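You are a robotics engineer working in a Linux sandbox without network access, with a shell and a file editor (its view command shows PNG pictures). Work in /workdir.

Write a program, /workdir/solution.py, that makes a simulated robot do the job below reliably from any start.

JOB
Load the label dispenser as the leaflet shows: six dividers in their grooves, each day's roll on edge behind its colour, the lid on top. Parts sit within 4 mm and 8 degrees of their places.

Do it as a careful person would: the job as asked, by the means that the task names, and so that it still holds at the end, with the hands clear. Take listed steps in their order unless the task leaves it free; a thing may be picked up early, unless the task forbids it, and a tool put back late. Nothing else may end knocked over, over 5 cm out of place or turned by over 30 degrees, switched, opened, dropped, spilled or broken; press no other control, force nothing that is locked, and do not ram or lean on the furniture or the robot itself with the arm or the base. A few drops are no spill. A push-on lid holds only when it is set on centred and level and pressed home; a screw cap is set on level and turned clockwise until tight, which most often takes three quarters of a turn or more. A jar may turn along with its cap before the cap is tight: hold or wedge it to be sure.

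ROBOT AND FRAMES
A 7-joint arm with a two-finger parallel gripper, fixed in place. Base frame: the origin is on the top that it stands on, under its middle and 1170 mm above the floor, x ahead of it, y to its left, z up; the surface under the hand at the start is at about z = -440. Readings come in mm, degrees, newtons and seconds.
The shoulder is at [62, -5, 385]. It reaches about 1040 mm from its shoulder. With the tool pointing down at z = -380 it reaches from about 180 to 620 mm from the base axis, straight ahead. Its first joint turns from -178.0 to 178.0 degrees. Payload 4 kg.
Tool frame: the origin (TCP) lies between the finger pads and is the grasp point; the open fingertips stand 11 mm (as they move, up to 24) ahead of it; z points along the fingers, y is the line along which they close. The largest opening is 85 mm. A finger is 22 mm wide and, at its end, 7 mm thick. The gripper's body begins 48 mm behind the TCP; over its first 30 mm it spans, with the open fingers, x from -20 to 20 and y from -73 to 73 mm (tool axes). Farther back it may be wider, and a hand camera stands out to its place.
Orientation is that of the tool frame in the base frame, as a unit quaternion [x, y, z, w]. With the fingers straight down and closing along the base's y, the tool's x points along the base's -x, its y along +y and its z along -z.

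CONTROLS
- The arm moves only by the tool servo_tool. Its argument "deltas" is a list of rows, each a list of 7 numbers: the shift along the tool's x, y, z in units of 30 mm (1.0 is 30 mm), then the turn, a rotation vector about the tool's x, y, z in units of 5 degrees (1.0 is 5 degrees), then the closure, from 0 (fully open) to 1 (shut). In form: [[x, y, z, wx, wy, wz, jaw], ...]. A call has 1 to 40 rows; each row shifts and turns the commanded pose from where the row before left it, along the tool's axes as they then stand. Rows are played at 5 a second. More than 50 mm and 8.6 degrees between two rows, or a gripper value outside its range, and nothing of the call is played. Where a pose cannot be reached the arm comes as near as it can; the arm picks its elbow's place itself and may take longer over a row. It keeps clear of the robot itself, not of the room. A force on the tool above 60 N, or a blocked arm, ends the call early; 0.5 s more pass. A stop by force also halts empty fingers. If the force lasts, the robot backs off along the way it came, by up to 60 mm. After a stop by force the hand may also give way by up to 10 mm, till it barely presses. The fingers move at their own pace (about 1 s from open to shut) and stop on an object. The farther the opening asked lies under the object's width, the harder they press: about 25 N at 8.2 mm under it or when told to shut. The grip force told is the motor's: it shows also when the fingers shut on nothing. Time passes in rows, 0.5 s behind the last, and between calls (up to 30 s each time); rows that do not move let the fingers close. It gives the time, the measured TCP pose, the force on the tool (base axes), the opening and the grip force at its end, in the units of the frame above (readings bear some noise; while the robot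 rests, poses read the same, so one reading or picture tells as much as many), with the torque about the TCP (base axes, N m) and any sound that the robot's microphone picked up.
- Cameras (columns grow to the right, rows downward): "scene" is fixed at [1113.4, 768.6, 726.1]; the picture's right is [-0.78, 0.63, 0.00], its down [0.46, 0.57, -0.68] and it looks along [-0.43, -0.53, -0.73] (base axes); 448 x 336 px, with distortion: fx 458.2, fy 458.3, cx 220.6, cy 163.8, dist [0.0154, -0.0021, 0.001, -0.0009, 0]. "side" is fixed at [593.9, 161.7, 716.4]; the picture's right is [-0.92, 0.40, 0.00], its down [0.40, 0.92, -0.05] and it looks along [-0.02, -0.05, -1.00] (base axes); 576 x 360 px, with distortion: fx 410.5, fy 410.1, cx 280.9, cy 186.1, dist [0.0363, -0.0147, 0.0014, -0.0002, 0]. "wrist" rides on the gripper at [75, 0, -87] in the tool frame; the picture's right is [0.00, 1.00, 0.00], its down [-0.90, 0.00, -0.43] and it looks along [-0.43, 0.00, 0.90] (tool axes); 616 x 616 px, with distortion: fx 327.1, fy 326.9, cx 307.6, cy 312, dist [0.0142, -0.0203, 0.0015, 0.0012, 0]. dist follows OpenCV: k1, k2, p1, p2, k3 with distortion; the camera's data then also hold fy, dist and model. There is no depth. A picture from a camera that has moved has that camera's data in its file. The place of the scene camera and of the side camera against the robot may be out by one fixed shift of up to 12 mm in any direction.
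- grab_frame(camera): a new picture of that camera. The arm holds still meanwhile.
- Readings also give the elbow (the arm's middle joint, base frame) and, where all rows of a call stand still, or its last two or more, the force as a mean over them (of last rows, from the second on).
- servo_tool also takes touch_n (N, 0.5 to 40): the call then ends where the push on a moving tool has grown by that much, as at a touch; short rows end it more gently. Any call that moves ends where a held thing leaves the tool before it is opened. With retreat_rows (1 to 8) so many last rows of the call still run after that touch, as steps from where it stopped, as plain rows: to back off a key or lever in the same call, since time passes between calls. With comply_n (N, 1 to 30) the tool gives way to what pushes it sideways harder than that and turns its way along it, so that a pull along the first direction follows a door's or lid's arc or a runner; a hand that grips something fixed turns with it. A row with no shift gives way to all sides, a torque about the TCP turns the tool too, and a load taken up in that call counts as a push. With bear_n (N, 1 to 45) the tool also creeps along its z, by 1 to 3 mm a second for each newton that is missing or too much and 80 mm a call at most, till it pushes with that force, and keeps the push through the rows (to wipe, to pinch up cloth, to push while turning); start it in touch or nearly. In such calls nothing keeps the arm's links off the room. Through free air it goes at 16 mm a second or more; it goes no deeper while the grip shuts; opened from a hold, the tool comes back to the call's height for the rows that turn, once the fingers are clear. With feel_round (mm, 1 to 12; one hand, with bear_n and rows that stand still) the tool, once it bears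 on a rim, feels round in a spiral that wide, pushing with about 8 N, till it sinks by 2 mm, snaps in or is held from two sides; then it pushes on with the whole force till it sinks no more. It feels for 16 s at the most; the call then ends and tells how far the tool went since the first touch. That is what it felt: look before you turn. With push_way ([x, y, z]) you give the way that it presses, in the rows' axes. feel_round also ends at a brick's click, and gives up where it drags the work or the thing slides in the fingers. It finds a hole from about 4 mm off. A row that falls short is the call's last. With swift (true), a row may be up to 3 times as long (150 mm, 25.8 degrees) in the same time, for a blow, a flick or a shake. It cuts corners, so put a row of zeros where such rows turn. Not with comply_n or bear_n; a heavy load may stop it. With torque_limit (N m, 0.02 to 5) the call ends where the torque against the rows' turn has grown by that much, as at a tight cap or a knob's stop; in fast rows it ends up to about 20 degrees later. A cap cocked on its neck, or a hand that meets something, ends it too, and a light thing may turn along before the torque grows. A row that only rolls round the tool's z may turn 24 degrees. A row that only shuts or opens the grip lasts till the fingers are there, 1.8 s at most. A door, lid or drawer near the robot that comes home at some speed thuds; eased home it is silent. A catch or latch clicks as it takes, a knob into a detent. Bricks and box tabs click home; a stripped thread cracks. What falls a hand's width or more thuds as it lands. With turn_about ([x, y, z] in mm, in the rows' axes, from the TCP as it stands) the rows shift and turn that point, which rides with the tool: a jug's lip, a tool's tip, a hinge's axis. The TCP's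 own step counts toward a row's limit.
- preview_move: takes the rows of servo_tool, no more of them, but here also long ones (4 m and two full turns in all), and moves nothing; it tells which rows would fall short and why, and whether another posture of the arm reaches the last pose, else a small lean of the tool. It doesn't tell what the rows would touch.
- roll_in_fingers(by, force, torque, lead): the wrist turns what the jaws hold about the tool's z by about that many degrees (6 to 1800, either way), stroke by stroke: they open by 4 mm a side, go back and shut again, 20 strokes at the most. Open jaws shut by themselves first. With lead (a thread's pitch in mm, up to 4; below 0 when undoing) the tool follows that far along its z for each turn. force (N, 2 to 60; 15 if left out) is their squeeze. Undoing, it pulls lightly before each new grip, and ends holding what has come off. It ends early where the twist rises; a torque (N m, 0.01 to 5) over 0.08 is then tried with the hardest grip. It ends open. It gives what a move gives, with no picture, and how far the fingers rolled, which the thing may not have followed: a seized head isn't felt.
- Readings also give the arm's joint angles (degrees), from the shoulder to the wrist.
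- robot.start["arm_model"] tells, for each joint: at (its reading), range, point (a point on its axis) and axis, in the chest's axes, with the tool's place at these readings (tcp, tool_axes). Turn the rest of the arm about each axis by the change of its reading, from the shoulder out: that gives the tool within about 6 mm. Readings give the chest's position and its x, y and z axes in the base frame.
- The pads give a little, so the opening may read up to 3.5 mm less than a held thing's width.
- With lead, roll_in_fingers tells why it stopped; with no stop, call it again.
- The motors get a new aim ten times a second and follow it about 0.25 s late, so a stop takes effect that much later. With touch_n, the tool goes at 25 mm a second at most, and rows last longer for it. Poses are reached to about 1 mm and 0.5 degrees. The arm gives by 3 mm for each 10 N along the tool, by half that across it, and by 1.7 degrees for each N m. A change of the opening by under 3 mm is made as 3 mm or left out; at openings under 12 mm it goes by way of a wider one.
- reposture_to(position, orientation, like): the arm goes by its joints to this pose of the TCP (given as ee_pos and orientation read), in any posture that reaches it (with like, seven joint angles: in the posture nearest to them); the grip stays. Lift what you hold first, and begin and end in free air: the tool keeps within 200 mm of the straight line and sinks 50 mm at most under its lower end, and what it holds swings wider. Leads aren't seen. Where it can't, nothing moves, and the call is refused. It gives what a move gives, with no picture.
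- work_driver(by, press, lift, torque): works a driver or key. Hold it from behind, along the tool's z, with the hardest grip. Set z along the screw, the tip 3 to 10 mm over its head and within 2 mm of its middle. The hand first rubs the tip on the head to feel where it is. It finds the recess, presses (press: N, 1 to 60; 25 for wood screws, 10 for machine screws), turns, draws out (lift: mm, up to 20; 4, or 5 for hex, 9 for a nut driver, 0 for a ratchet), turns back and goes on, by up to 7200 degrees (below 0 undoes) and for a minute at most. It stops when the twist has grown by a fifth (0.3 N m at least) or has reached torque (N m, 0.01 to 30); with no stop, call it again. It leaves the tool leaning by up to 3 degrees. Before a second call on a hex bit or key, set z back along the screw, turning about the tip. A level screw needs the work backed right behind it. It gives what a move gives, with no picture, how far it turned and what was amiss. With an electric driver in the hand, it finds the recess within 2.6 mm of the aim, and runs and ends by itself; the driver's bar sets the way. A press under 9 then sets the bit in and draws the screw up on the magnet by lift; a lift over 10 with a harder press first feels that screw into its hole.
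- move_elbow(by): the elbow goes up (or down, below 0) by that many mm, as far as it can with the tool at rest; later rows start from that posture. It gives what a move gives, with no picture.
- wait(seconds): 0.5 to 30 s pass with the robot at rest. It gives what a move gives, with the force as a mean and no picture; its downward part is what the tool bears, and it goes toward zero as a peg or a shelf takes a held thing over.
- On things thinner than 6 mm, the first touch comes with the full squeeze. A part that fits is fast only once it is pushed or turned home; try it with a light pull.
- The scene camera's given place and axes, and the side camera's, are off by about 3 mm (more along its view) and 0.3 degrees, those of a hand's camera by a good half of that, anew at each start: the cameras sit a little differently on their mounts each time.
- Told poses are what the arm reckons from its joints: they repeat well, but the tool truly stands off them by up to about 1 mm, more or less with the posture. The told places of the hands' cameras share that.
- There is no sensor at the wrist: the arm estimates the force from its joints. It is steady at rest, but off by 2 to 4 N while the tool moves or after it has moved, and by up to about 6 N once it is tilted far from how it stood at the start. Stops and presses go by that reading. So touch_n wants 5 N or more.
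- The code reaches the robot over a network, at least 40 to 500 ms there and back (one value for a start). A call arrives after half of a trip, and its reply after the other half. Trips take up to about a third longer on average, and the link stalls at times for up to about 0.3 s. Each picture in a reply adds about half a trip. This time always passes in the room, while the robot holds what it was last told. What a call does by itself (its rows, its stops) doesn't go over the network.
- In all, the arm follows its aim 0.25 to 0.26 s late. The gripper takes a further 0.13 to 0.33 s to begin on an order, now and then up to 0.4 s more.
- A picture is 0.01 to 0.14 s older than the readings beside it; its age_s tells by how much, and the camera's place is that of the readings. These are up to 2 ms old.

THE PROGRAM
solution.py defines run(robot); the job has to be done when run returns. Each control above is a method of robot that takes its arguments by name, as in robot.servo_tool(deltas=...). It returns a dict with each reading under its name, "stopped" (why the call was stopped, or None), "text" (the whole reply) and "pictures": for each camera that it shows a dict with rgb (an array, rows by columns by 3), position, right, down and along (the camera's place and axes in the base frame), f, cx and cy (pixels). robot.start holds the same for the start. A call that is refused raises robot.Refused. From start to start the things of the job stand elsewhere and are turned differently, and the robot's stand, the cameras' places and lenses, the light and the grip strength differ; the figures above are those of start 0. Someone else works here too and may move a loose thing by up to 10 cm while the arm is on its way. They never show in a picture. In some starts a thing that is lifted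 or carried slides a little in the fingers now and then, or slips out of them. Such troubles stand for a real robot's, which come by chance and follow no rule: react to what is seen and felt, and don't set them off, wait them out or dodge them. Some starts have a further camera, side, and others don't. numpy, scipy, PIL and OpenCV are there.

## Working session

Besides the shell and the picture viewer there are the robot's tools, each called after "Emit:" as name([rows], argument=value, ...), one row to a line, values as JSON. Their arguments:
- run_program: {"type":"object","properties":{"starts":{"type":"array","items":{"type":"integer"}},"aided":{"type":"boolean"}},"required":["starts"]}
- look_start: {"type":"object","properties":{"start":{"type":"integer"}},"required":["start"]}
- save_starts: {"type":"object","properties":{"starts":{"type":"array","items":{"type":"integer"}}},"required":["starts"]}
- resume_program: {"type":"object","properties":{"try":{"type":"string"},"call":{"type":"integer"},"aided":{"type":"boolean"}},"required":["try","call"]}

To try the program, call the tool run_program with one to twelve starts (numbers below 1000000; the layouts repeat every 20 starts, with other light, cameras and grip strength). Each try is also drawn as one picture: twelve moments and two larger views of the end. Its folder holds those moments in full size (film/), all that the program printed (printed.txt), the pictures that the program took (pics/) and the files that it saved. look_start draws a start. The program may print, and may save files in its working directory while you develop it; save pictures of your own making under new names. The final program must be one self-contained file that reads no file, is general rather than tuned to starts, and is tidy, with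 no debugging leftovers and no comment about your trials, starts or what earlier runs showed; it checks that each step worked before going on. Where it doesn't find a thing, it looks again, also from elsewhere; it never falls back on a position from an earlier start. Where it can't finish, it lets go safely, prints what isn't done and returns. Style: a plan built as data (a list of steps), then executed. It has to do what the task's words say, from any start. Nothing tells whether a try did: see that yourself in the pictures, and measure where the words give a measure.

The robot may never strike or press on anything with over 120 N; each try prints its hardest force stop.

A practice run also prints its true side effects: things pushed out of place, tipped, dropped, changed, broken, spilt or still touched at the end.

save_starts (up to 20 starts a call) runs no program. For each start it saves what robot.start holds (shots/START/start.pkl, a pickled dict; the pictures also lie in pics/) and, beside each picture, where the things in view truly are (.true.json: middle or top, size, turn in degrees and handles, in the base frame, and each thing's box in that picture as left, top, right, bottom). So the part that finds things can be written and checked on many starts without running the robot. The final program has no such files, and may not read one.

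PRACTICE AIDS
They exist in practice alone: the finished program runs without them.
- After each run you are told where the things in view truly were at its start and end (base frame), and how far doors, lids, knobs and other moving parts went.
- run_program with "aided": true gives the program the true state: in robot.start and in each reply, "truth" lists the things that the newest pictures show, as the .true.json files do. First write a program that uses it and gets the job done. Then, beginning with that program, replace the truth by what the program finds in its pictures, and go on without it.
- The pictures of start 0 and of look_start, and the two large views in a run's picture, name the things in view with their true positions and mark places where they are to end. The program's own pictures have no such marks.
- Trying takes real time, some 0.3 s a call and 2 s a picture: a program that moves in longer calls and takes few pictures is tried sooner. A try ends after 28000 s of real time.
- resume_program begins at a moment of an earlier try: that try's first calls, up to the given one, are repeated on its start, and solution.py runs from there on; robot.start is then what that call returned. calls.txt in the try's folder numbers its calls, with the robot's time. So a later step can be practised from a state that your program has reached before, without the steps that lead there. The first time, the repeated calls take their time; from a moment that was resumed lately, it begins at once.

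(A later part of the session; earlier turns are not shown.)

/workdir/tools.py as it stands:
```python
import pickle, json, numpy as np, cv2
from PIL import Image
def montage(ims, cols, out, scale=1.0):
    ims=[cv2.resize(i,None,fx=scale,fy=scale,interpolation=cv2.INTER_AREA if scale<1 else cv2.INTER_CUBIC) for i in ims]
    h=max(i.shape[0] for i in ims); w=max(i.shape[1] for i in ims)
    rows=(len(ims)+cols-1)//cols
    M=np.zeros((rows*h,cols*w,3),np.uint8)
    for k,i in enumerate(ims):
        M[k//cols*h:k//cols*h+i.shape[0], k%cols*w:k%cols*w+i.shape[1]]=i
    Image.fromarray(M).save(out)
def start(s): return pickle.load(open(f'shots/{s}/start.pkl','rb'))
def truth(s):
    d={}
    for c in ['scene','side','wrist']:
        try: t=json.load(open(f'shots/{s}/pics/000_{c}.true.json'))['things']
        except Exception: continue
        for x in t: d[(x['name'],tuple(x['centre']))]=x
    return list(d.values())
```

View /workdir/v/a.png

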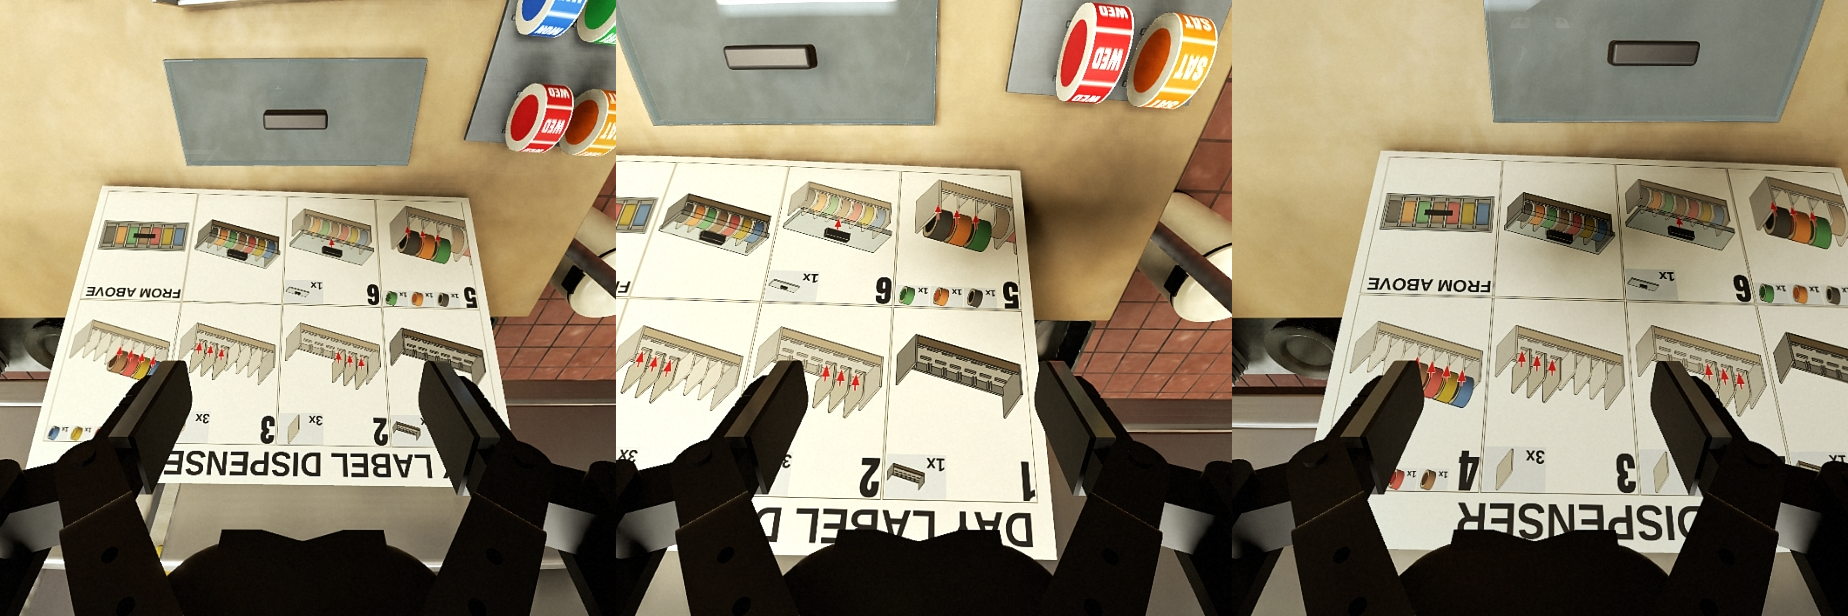

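View /workdir/v/b.png

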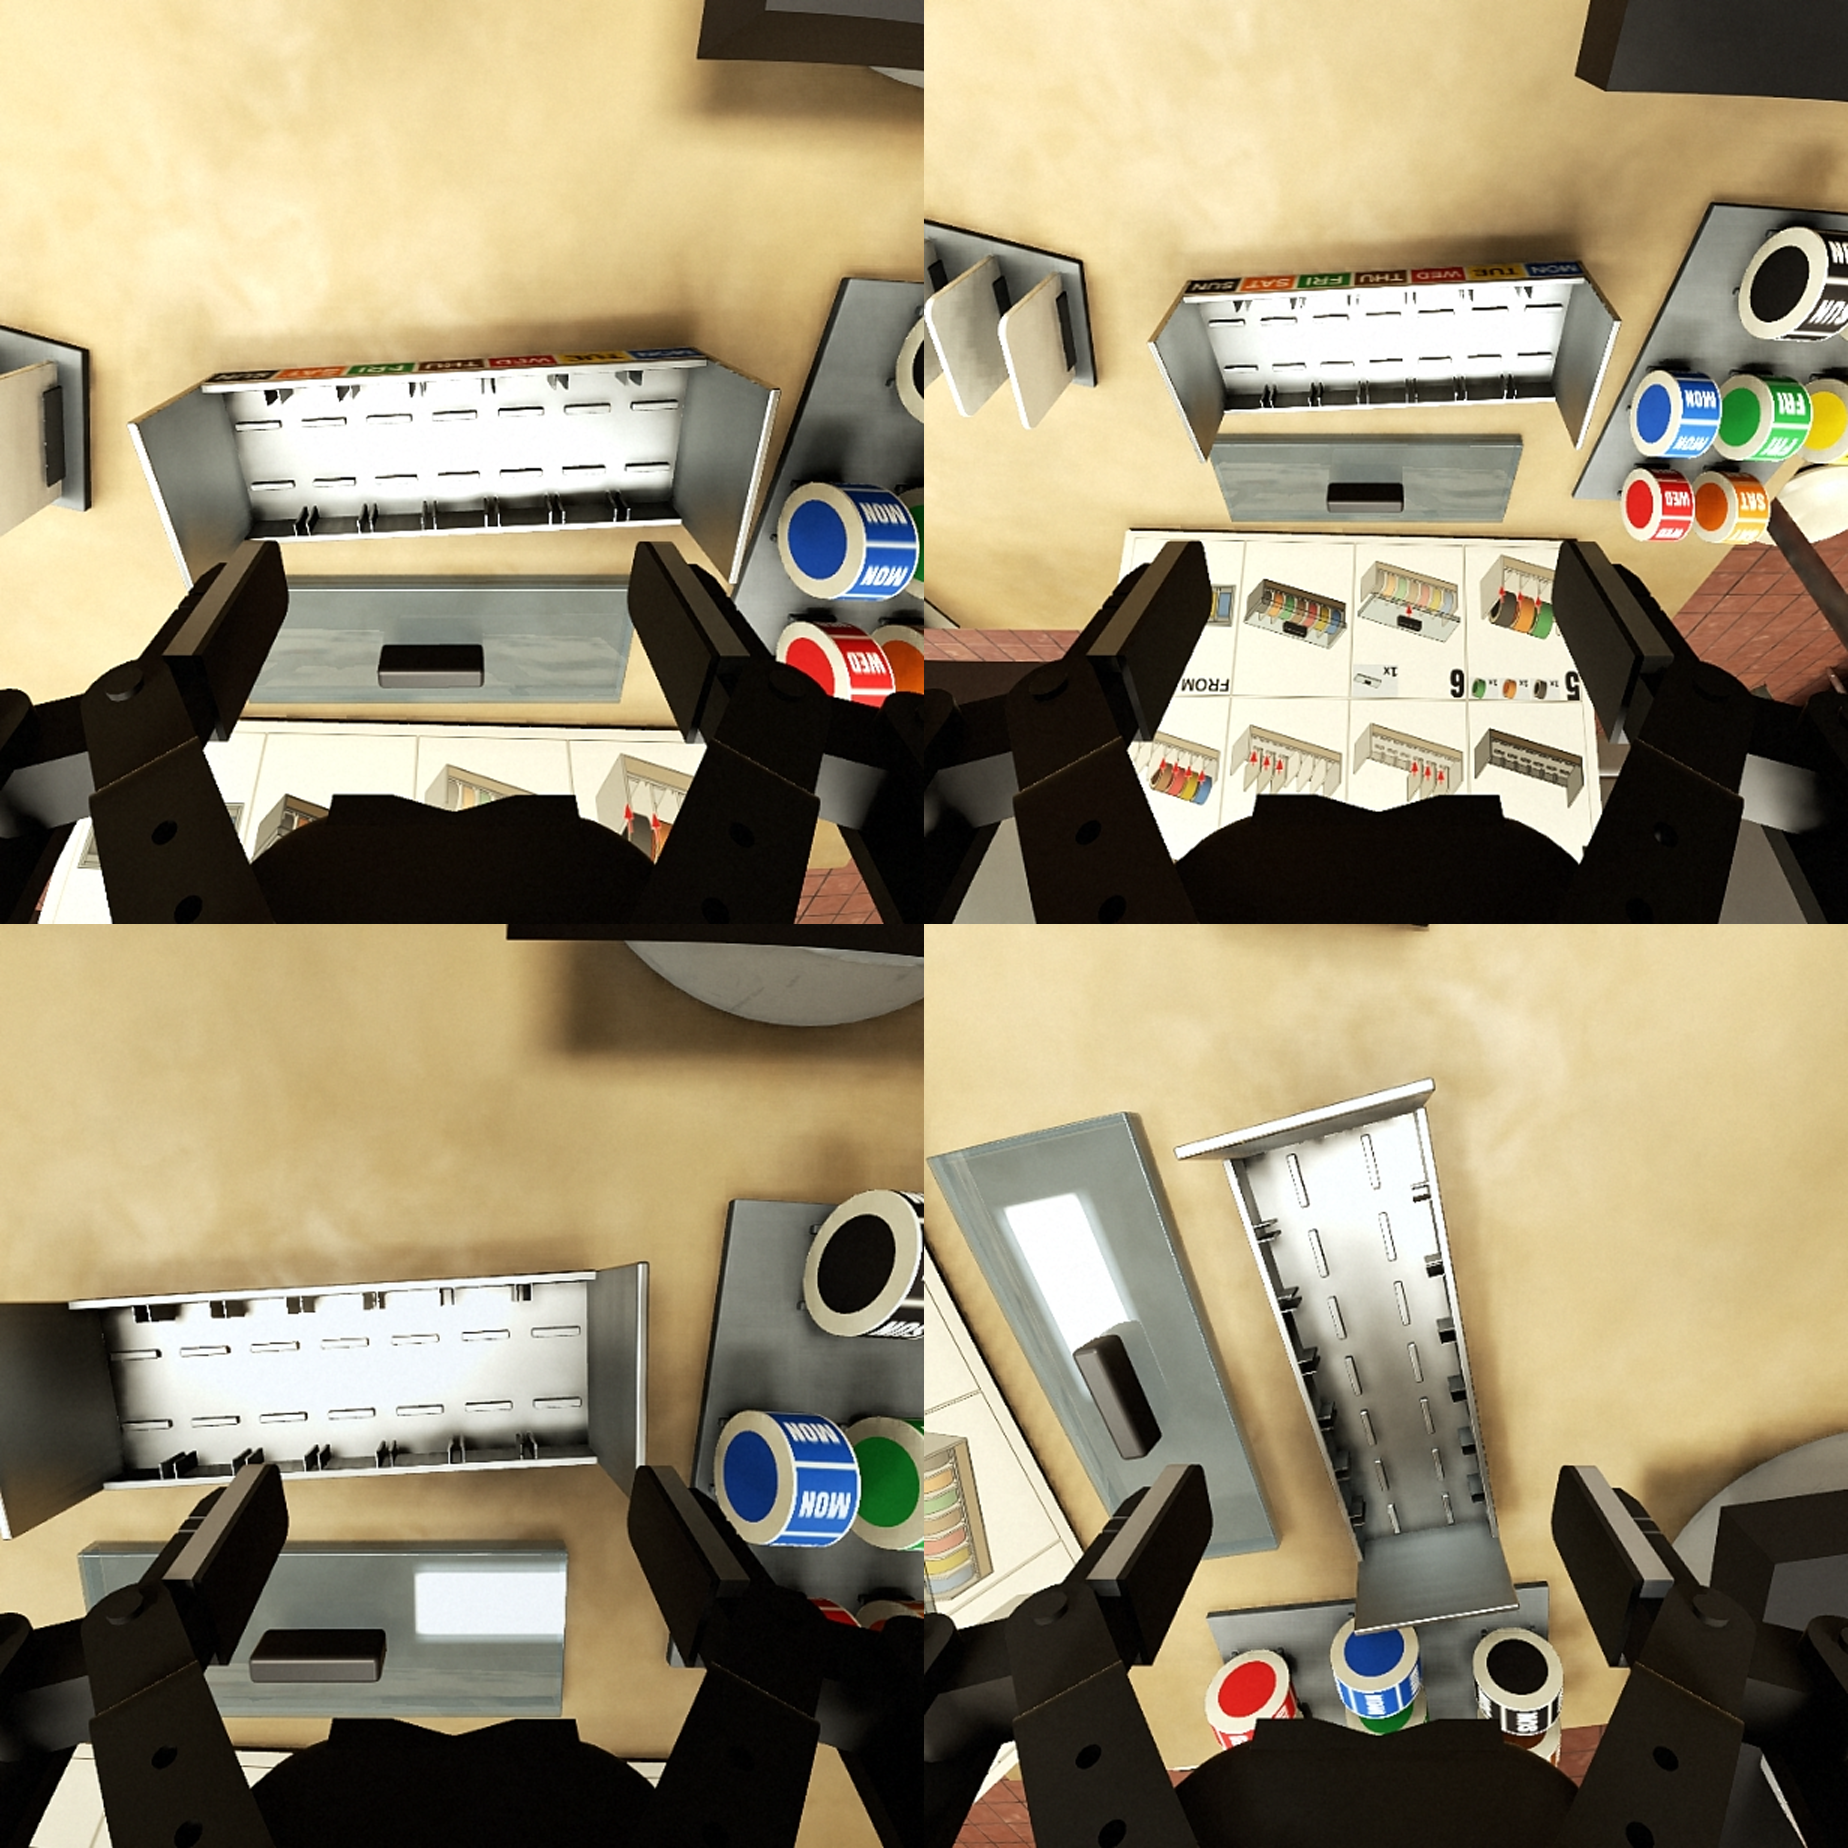

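View /workdir/v/c.png

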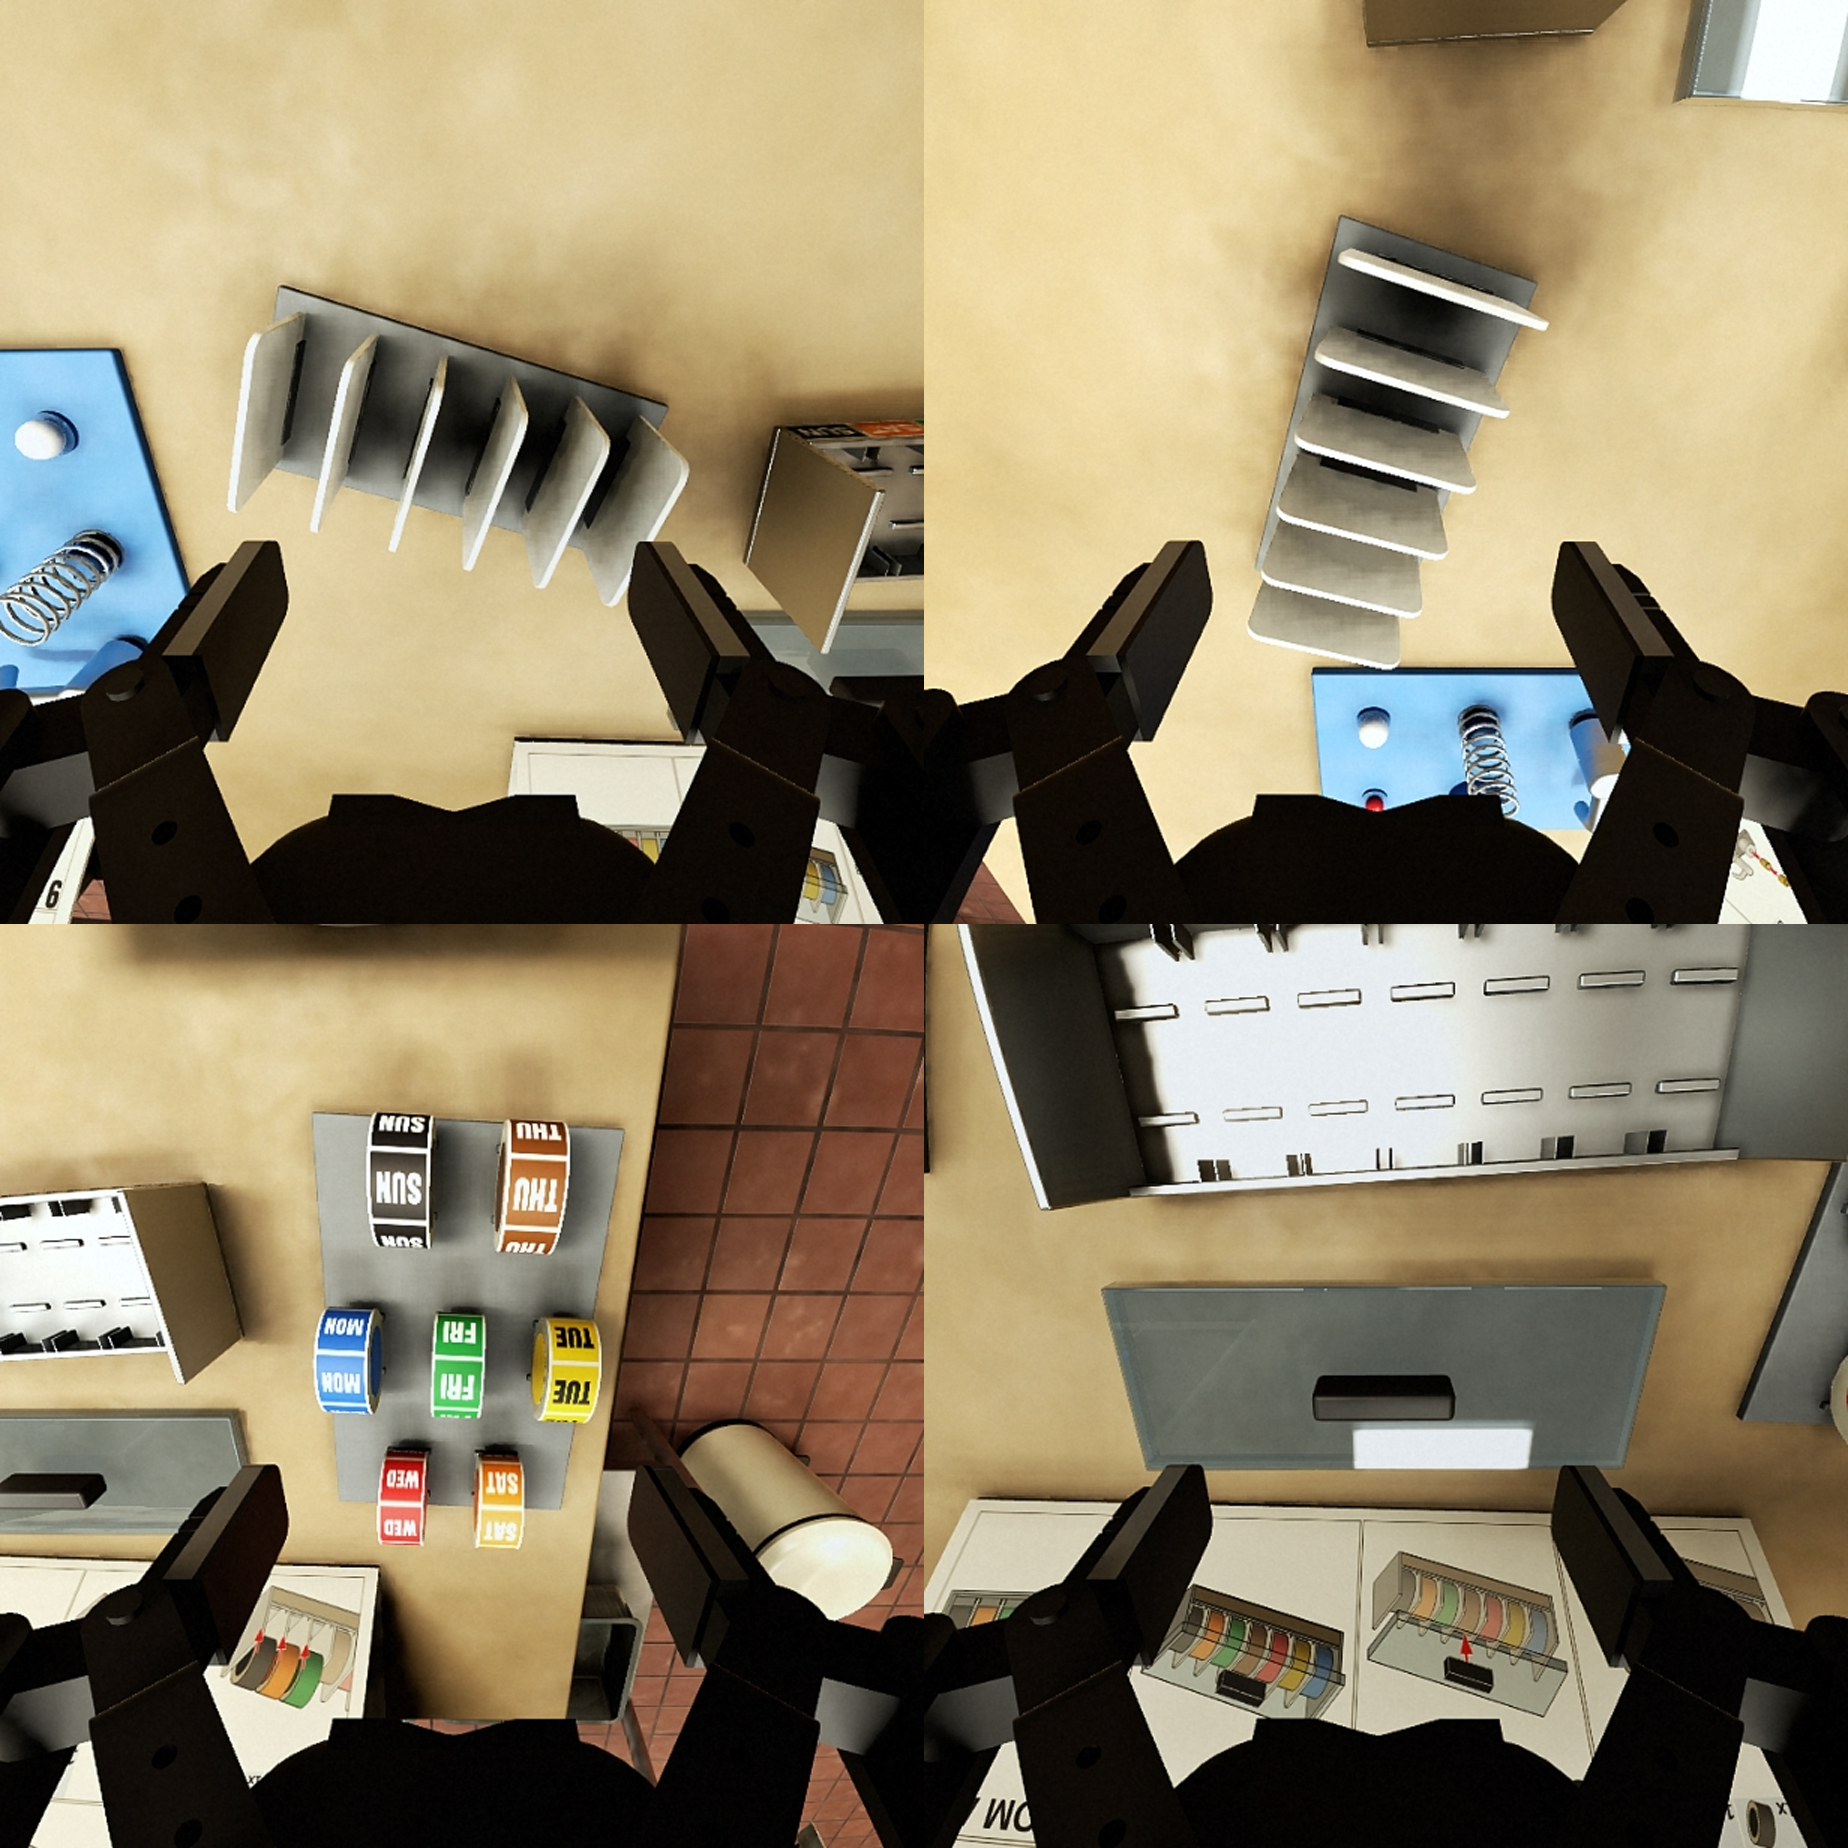

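```bash
cd /workdir; cat > solution.py <<'E'
import numpy as np, pickle, time
from scipy.spatial.transform import Rotation as Rot
def pose(r): return np.array(r['ee_pos'],float), Rot.from_quat(r['orientation']).as_matrix()
def rows_to(p0,R0,p1,R1,jaw,step=40,turn=7):
    rv=Rot.from_matrix(R0.T@R1).as_rotvec()
    n=int(max(1,np.ceil(np.linalg.norm(p1-p0)/step),np.ceil(np.degrees(np.linalg.norm(rv))/turn)))
    out=[];R=R0
    for i in range(n):
        out.append([*(R.T@(p1-p0)/n/30),*(np.degrees(rv)/n/5),jaw]); R=R@Rot.from_rotvec(rv/n).as_matrix()
    return [[float(x) for x in r] for r in out]
def down(yaw,tilt=0):
    return Rot.from_euler('z',yaw,degrees=True).as_matrix()@Rot.from_euler('y',180-tilt,degrees=True).as_matrix()
def run(robot):
    S={'r':robot.start}; shots=[]
    T={t['name']:t for t in robot.start['truth']}
    def go(p,R,jaw=0):
        p0,R0=pose(S['r']); rows=rows_to(p0,R0,np.array(p,float),R,jaw)+[[0,0,0,0,0,0,jaw]]*2
        for i in range(0,len(rows),40):
            S['r']=robot.servo_tool(deltas=rows[i:i+40])
        print(np.round(p,1),S['r']['ee_pos'],S['r']['stopped'],[l for l in S['r']['text'].split('\n') if 'reach' in l])
    def shot():
        r=robot.grab_frame(camera='wrist'); r['state']=S['r']; shots.append(r)
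    def at(p,yaw,tilt):
        R=down(yaw,tilt); p0,R0=pose(S['r'])
        go([p0[0],p0[1],max(p0[2],150)],R0); go([p[0],p[1],max(p[2],150)],R); go(p,R); shot()
    d=np.array(T['label dispenser']['centre']); yaw=T['label dispenser']['yaw']; print(d,yaw)
    a=np.array([np.cos(np.radians(yaw)),np.sin(np.radians(yaw)),0]); b=np.array([-a[1],a[0],0]); d[2]=0
    z=np.array([0,0,1.])
    y0=yaw+90
    for u in (-50,0,50):
        at(d+a*u+b*20+z*58,y0,0)
    at(d+b*75+z*45,y0,0)
    at(d+b*75+a*48+z*45,y0,0)
    at(d+b*75-a*48+z*45,y0,0)
    at(d+b*0+z*55,y0,25)
    at(d+b*60+z*100,y0,-20)
    at(d+b*0+z*60,y0+90,0)
    at(d-a*60+z*60,y0+90,0)
    at(d+a*30+z*60,y0-90,0)
    at(d+b*20+z*140,y0,0)
    print('small moves')
    for k in range(3):
        S['r']=robot.wait(seconds=1); print('wait',S['r']['ee_pos'],S['r']['orientation'])
    for k in range(3):
        S['r']=robot.servo_tool(deltas=[[0]*7]); print('zero',S['r']['ee_pos'],S['r']['orientation'])
    for ax,s,n in [(1,.3,6),(1,-.3,6),(0,.3,6),(0,-.3,6),(1,1,3),(1,-1,3),(2,1,3),(2,-1,3),(1,10,1),(1,-10,1),(5,.2,5),(5,-.2,5)]:
        for k in range(n):
            row=[0]*7; row[ax]=s/30 if ax<3 else s/5
            p0,R0=pose(S['r']); S['r']=robot.servo_tool(deltas=[row]); p,R=pose(S['r'])
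            print(ax,s,np.round(R0.T@(p-p0),2),np.round(np.degrees(Rot.from_matrix(R0.T@R).as_rotvec()),2),S['r']['wrist_force'])
        p0=p;R0=R;S['r']=robot.wait(seconds=1);p,R=pose(S['r']); print('   wait',np.round(R0.T@(p-p0),2))
    for w in (70,55,25,14,3,0):
        j=1-w/85
        S['r']=robot.servo_tool(deltas=[[0,0,0,0,0,0,j]]*2); print(w,S['r']['gripper_width'],S['r']['finger_force'],S['r']['time_s']); shot()
    pickle.dump(shots,open('shots.pkl','wb'))
E
```

```text
(no output)
```

Emit:
run_program(starts=[7], aided=true)

```text
start 7: the program ran to its end; ended at 141 s after 126 calls; force stops 0; side effects: none; picture: runs/003_start7/film.png
truly, at the start (base frame, mm): label dispenser middle [260.0, -195.0, 35.0], turned -87.0 degrees; divider middle [252.0, -393.0, 36.0], turned -107.0 degrees; divider middle [242.0, -424.0, 36.0], turned -107.0 degrees; divider middle [232.0, -456.0, 36.0], turned -107.0 degrees; divider middle [223.0, -487.0, 36.0], turned -107.0 degrees; divider middle [213.0, -519.0, 36.0], turned -107.0 degrees; divider middle [203.0, -551.0, 36.0], turned -107.0 degrees; monday label roll middle [298.0, -9.0, 34.0], turned 177.0 degrees; tuesday label roll middle [303.0, 103.0, 34.0], turned 177.0 degrees; wednesday label roll middle [387.0, 15.0, 34.0], turned 177.0 degrees; thursday label roll middle [214.0, 79.0, 34.0], turned 177.0 degrees; friday label roll middle [300.0, 47.0, 34.0], turned 177.0 degrees; saturday label roll middle [390.0, 71.0, 34.0], turned 177.0 degrees; sunday label roll middle [211.0, 23.0, 34.0], turned 177.0 degrees; dispenser lid middle [389.0, -210.0, 18.0], turned -90.0 degrees; leaflet middle [562.0, -225.0, 133.0], turned -92.0 degrees
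truly, at the end (base frame, mm): label dispenser middle [260.0, -195.0, 35.0], turned -87.0 degrees; divider middle [252.0, -393.0, 36.0], turned -107.0 degrees; divider middle [242.0, -424.0, 36.0], turned -107.0 degrees; divider middle [232.0, -456.0, 36.0], turned -107.0 degrees; divider middle [223.0, -487.0, 36.0], turned -107.0 degrees; divider middle [213.0, -519.0, 36.0], turned -107.0 degrees; divider middle [203.0, -551.0, 36.0], turned -107.0 degrees; monday label roll middle [298.0, -9.0, 34.0], turned 177.0 degrees; tuesday label roll middle [303.0, 103.0, 34.0], turned 177.0 degrees; wednesday label roll middle [387.0, 15.0, 34.0], turned 177.0 degrees; thursday label roll middle [214.0, 79.0, 34.0], turned 177.0 degrees; friday label roll middle [300.0, 47.0, 34.0], turned 177.0 degrees; saturday label roll middle [390.0, 71.0, 34.0], turned 177.0 degrees; sunday label roll middle [211.0, 23.0, 34.0], turned 177.0 degrees; dispenser lid middle [389.0, -210.0, 18.0], turned -90.0 degrees; roll cradle middle [300.0, 47.0, 5.0], turned -93.0 degrees
-1.1, -0.1]
1 -0.3 [0. 0. 0.] [0. 0. 0.] [0.1, -1.2, -0.2]
1 -0.3 [-0.66 -0.74 -0.1 ] [0. 0. 0.] [-0.6, -0.4, -0.6]
1 -0.3 [-0.  -0.   0.2] [0. 0. 0.] [-0.6, -0.7, -0.5]
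1 -0.3 [ 0.73 -0.56 -0.1 ] [0. 0. 0.] [0.1, -0.3, -0.5]
   wait [0. 0. 0.]
0 0.3 [0. 0. 0.] [0. 0. 0.] [0.0, -0.4, -0.4]
0 0.3 [0. 0. 0.] [0. 0. 0.] [0.0, -0.4, -0.4]
0 0.3 [0. 0. 0.] [0. 0. 0.] [0.0, -0.3, -0.4]
0 0.3 [1.5  0.08 0.  ] [0. 0. 0.] [0.4, -0.6, -0.3]
0 0.3 [-0.1  -0.01 -0.  ] [0. 0. 0.] [0.5, -0.7, -0.3]
0 0.3 [0.1  0.01 0.  ] [0. 0. 0.] [0.5, -0.5, -0.3]
   wait [-0.1  -0.01 -0.  ]
0 -0.3 [0. 0. 0.] [0. 0. 0.] [0.5, -0.7, -0.1]
0 -0.3 [0. 0. 0.] [0. 0. 0.] [0.5, -0.6, -0.2]
0 -0.3 [0.1  0.01 0.  ] [0. 0. 0.] [0.6, -0.6, -0.2]
0 -0.3 [-1.5  -0.08  0.2 ] [0. 0. 0.] [-0.4, -0.5, -0.3]
0 -0.3 [ 0.01 -0.1  -0.  ] [0. 0. 0.] [-0.5, -0.5, -0.3]
0 -0.3 [0. 0. 0.] [0. 0. 0.] [-0.5, -0.5, -0.3]
   wait [0. 0. 0.]
1 1 [-0.37  1.28 -0.2 ] [0. 0. 0.] [-0.5, -0.9, -0.7]
1 1 [ 0.   0.  -0.1] [0. 0. 0.] [-0.4, -1.0, -0.7]
1 1 [-0.09  1.7   0.1 ] [0. 0. 0.] [-0.4, -1.6, 0.0]
   wait [-0.09 -0.11 -0.1 ]
1 -1 [ 0.25 -0.99 -0.4 ] [-0.   -0.    0.11] [0.1, -0.8, -0.6]
1 -1 [-0.47 -0.53  0.1 ] [ 0.    0.   -0.11] [-0.3, -0.8, -0.5]
1 -1 [ 0.49 -1.58  0.2 ] [0. 0. 0.] [-0.1, -0.1, -0.4]
   wait [-0.09 -0.11  0.1 ]
2 1 [-0.01  0.1   1.  ] [0. 0. 0.] [0.0, 0.1, 0.4]
2 1 [-0.1  -0.11  1.2 ] [0. 0. 0.] [0.3, 0.2, 0.6]
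2 1 [0.07 0.5  0.9 ] [0. 0. 0.] [0.0, 0.2, 0.5]
   wait [ 0.01 -0.1  -0.2 ]
2 -1 [ 0.21 -0.19 -1.4 ] [0. 0. 0.] [0.1, -0.1, 0.2]
2 -1 [ 0.01 -0.2  -1.  ] [0. 0. 0.] [0.2, -0.5, -0.6]
2 -1 [ 0.19  0.31 -1.2 ] [0. 0. 0.] [0.2, -0.3, -0.7]
   wait [ 0.01 -0.1   0.1 ]
1 10 [-0.26 10.3   0.32] [0. 0. 0.] [0.7, -1.3, -0.9]
   wait [-0.08 -0.4  -0.  ]
1 -10 [  0.24 -10.    -0.22] [-0.   -0.    0.11] [-0.1, 0.8, -0.9]
   wait [-0.12  0.29  0.1 ]
5 0.2 [0. 0. 0.] [0. 0. 0.] [-0.2, 0.8, -0.9]
5 0.2 [0. 0. 0.] [-0.   -0.    0.46] [-0.2, 0.7, -1.0]
5 0.2 [0. 0. 0.] [0. 0. 0.] [-0.2, 0.7, -1.0]
5 0.2 [0. 0. 0.] [-0.   -0.    0.57] [-0.3, 1.0, -1.1]
5 0.2 [-0.  -0.   0.1] [0. 0. 0.] [-0.4, 0.9, -1.1]
   wait [ 0.   0.  -0.1]
5 -0.2 [0. 0. 0.] [0. 0. 0.] [-0.3, 0.9, -1.1]
5 -0.2 [ 0.  -0.1  0.1] [ 0.    0.   -0.57] [-0.7, 0.7, -1.1]
5 -0.2 [0. 0. 0.] [0. 0. 0.] [-0.8, 0.7, -1.2]
5 -0.2 [0. 0. 0.] [0. 0. 0.] [-0.7, 0.8, -1.1]
5 -0.2 [0. 0. 0.] [ 0.    0.   -0.46] [-0.4, 1.0, -0.7]
   wait [0. 0. 0.]
70 70.3 0.1 132.7
55 55.1 0.1 134.4
25 25.1 0.1 136.1
14 14.5 0.1 137.5
3 2.3 0.0 139.0
0 0.0 23.5 140.6
```

```bash
cd /workdir; head -72 runs/003_start7/printed.txt
python3 -c "
from tools import *
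s=pickle.load(open('runs/003_start7/shots.pkl','rb'))
im=[x['pictures']['wrist']['rgb'] for x in s]
montage(im[:6],3,'v/a.png'); montage(im[6:12],3,'v/b.png'); montage(im[12:],3,'v/c.png',0.7)"
```

```text
[ 260. -195.   35.] -87.0
[ 376.3 -284.   275.5] [376.1, -284.1, 275.5] None []
[ 277.4 -144.   150. ] [277.0, -143.9, 150.2] None []
[ 277.4 -144.    58. ] [277.0, -143.5, 57.7] None []
[ 277.  -143.5  150. ] [277.5, -143.7, 150.5] None []
[ 280. -194.  150.] [279.9, -194.1, 150.0] None []
[ 280. -194.   58.] [280.8, -193.9, 57.4] None []
[ 280.8 -193.9  150. ] [280.5, -193.4, 150.7] None []
[ 282.6 -243.9  150. ] [283.0, -244.6, 149.5] None []
[ 282.6 -243.9   58. ] [282.6, -243.1, 57.6] None []
[ 282.6 -243.1  150. ] [283.2, -242.9, 150.4] None []
[ 334.9 -191.1  150. ] [334.5, -191.3, 149.5] None []
[ 334.9 -191.1   45. ] [335.1, -191.0, 45.4] None []
[ 335.1 -191.   150. ] [334.1, -190.8, 149.9] None []
[ 337.4 -239.   150. ] [337.4, -238.7, 150.1] None []
[ 337.4 -239.    45. ] [337.6, -239.4, 45.3] None []
[ 337.6 -239.4  150. ] [338.0, -239.5, 150.0] None []
[ 332.4 -143.1  150. ] [332.0, -142.9, 150.1] None []
[ 332.4 -143.1   45. ] [331.9, -143.3, 45.0] None []
[ 331.9 -143.3  150. ] [331.7, -143.0, 149.9] None []
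[ 260. -195.  150.] [286.5, -176.7, 150.2] None ['out of reach, approached as far as the arm can: row 3 (row 3: joint 4 at its end (1 is at the shoulder); short by 10.0 mm and 3.0 degrees)']
[ 260. -195.   55.] [286.5, -178.7, 146.4] None ['out of reach, approached as far as the arm can: row 1 (row 1: joint 4 at its end (1 is at the shoulder); short by 30.0 mm and 3.0 degrees)']
[ 286.5 -178.7  150. ] [286.6, -178.4, 150.1] None []
[ 319.9 -191.9  150. ] [320.3, -191.9, 150.9] None []
[ 319.9 -191.9  100. ] [318.9, -191.5, 99.3] None []
[ 318.9 -191.5  150. ] [319.4, -192.1, 149.9] None []
[ 260. -195.  150.] [260.1, -195.1, 150.0] None []
[ 260. -195.   60.] [259.0, -194.3, 60.0] None []
[ 259.  -194.3  150. ] [259.1, -193.9, 149.8] None []
[ 256.9 -135.1  150. ] [256.9, -135.3, 150.0] None []
[ 256.9 -135.1   60. ] [257.1, -135.4, 60.6] None []
[ 257.1 -135.4  150. ] [256.9, -134.6, 149.1] None []
[ 261.6 -225.   150. ] [261.6, -226.6, 149.7] None []
[ 261.6 -225.    60. ] [261.8, -224.5, 59.9] None []
[ 261.8 -224.5  150. ] [261.3, -224.4, 149.8] None []
[ 280. -194.  150.] [279.7, -194.7, 149.7] None []
[ 280. -194.  140.] [279.8, -193.4, 140.1] None []
small moves
wait [279.9, -193.4, 140.1] [-0.027, 1.0, 0.001, -0.001]
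wait [279.9, -193.4, 140.2] [-0.027, 1.0, 0.001, -0.001]
wait [279.9, -193.4, 140.2] [-0.027, 1.0, 0.001, -0.001]
zero [279.9, -193.4, 140.2] [-0.027, 1.0, 0.001, -0.001]
zero [279.9, -193.4, 140.2] [-0.027, 1.0, 0.001, -0.001]
zero [279.9, -193.4, 140.2] [-0.027, 1.0, 0.001, -0.001]
1 0.3 [0. 0. 0.] [0. 0. 0.] [0.3, -0.7, 0.6]
1 0.3 [-0.93  0.45  0.1 ] [0. 0. 0.] [0.0, -0.8, 0.0]
1 0.3 [-0.  -0.   0.1] [0. 0. 0.] [-0.1, -0.8, 0.1]
1 0.3 [0.75 0.94 0.1 ] [0. 0. 0.] [0.0, -1.1, 0.0]
1 0.3 [0. 0. 0.] [0. 0. 0.] [0.0, -1.1, -0.1]
1 0.3 [0. 0. 0.] [0. 0. 0.] [0.1, -1.1, -0.1]
   wait [0. 0. 0.]
1 -0.3 [0. 0. 0.] [0. 0. 0.] [0.1, -1.0, -0.1]
1 -0.3 [0. 0. 0.] [0. 0. 0.] [0.1, -1.1, -0.1]
1 -0.3 [0. 0. 0.] [0. 0. 0.] [0.1, -1.2, -0.2]
1 -0.3 [-0.66 -0.74 -0.1 ] [0. 0. 0.] [-0.6, -0.4, -0.6]
1 -0.3 [-0.  -0.   0.2] [0. 0. 0.] [-0.6, -0.7, -0.5]
1 -0.3 [ 0.73 -0.56 -0.1 ] [0. 0. 0.] [0.1, -0.3, -0.5]
   wait [0. 0. 0.]
0 0.3 [0. 0. 0.] [0. 0. 0.] [0.0, -0.4, -0.4]
0 0.3 [0. 0. 0.] [0. 0. 0.] [0.0, -0.4, -0.4]
0 0.3 [0. 0. 0.] [0. 0. 0.] [0.0, -0.3, -0.4]
0 0.3 [1.5  0.08 0.  ] [0. 0. 0.] [0.4, -0.6, -0.3]
0 0.3 [-0.1  -0.01 -0.  ] [0. 0. 0.] [0.5, -0.7, -0.3]
0 0.3 [0.1  0.01 0.  ] [0. 0. 0.] [0.5, -0.5, -0.3]
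   wait [-0.1  -0.01 -0.  ]
0 -0.3 [0. 0. 0.] [0. 0. 0.] [0.5, -0.7, -0.1]
0 -0.3 [0. 0. 0.] [0. 0. 0.] [0.5, -0.6, -0.2]
0 -0.3 [0.1  0.01 0.  ] [0. 0. 0.] [0.6, -0.6, -0.2]
0 -0.3 [-1.5  -0.08  0.2 ] [0. 0. 0.] [-0.4, -0.5, -0.3]
0 -0.3 [ 0.01 -0.1  -0.  ] [0. 0. 0.] [-0.5, -0.5, -0.3]
0 -0.3 [0. 0. 0.] [0. 0. 0.] [-0.5, -0.5, -0.3]
   wait [0. 0. 0.]
```

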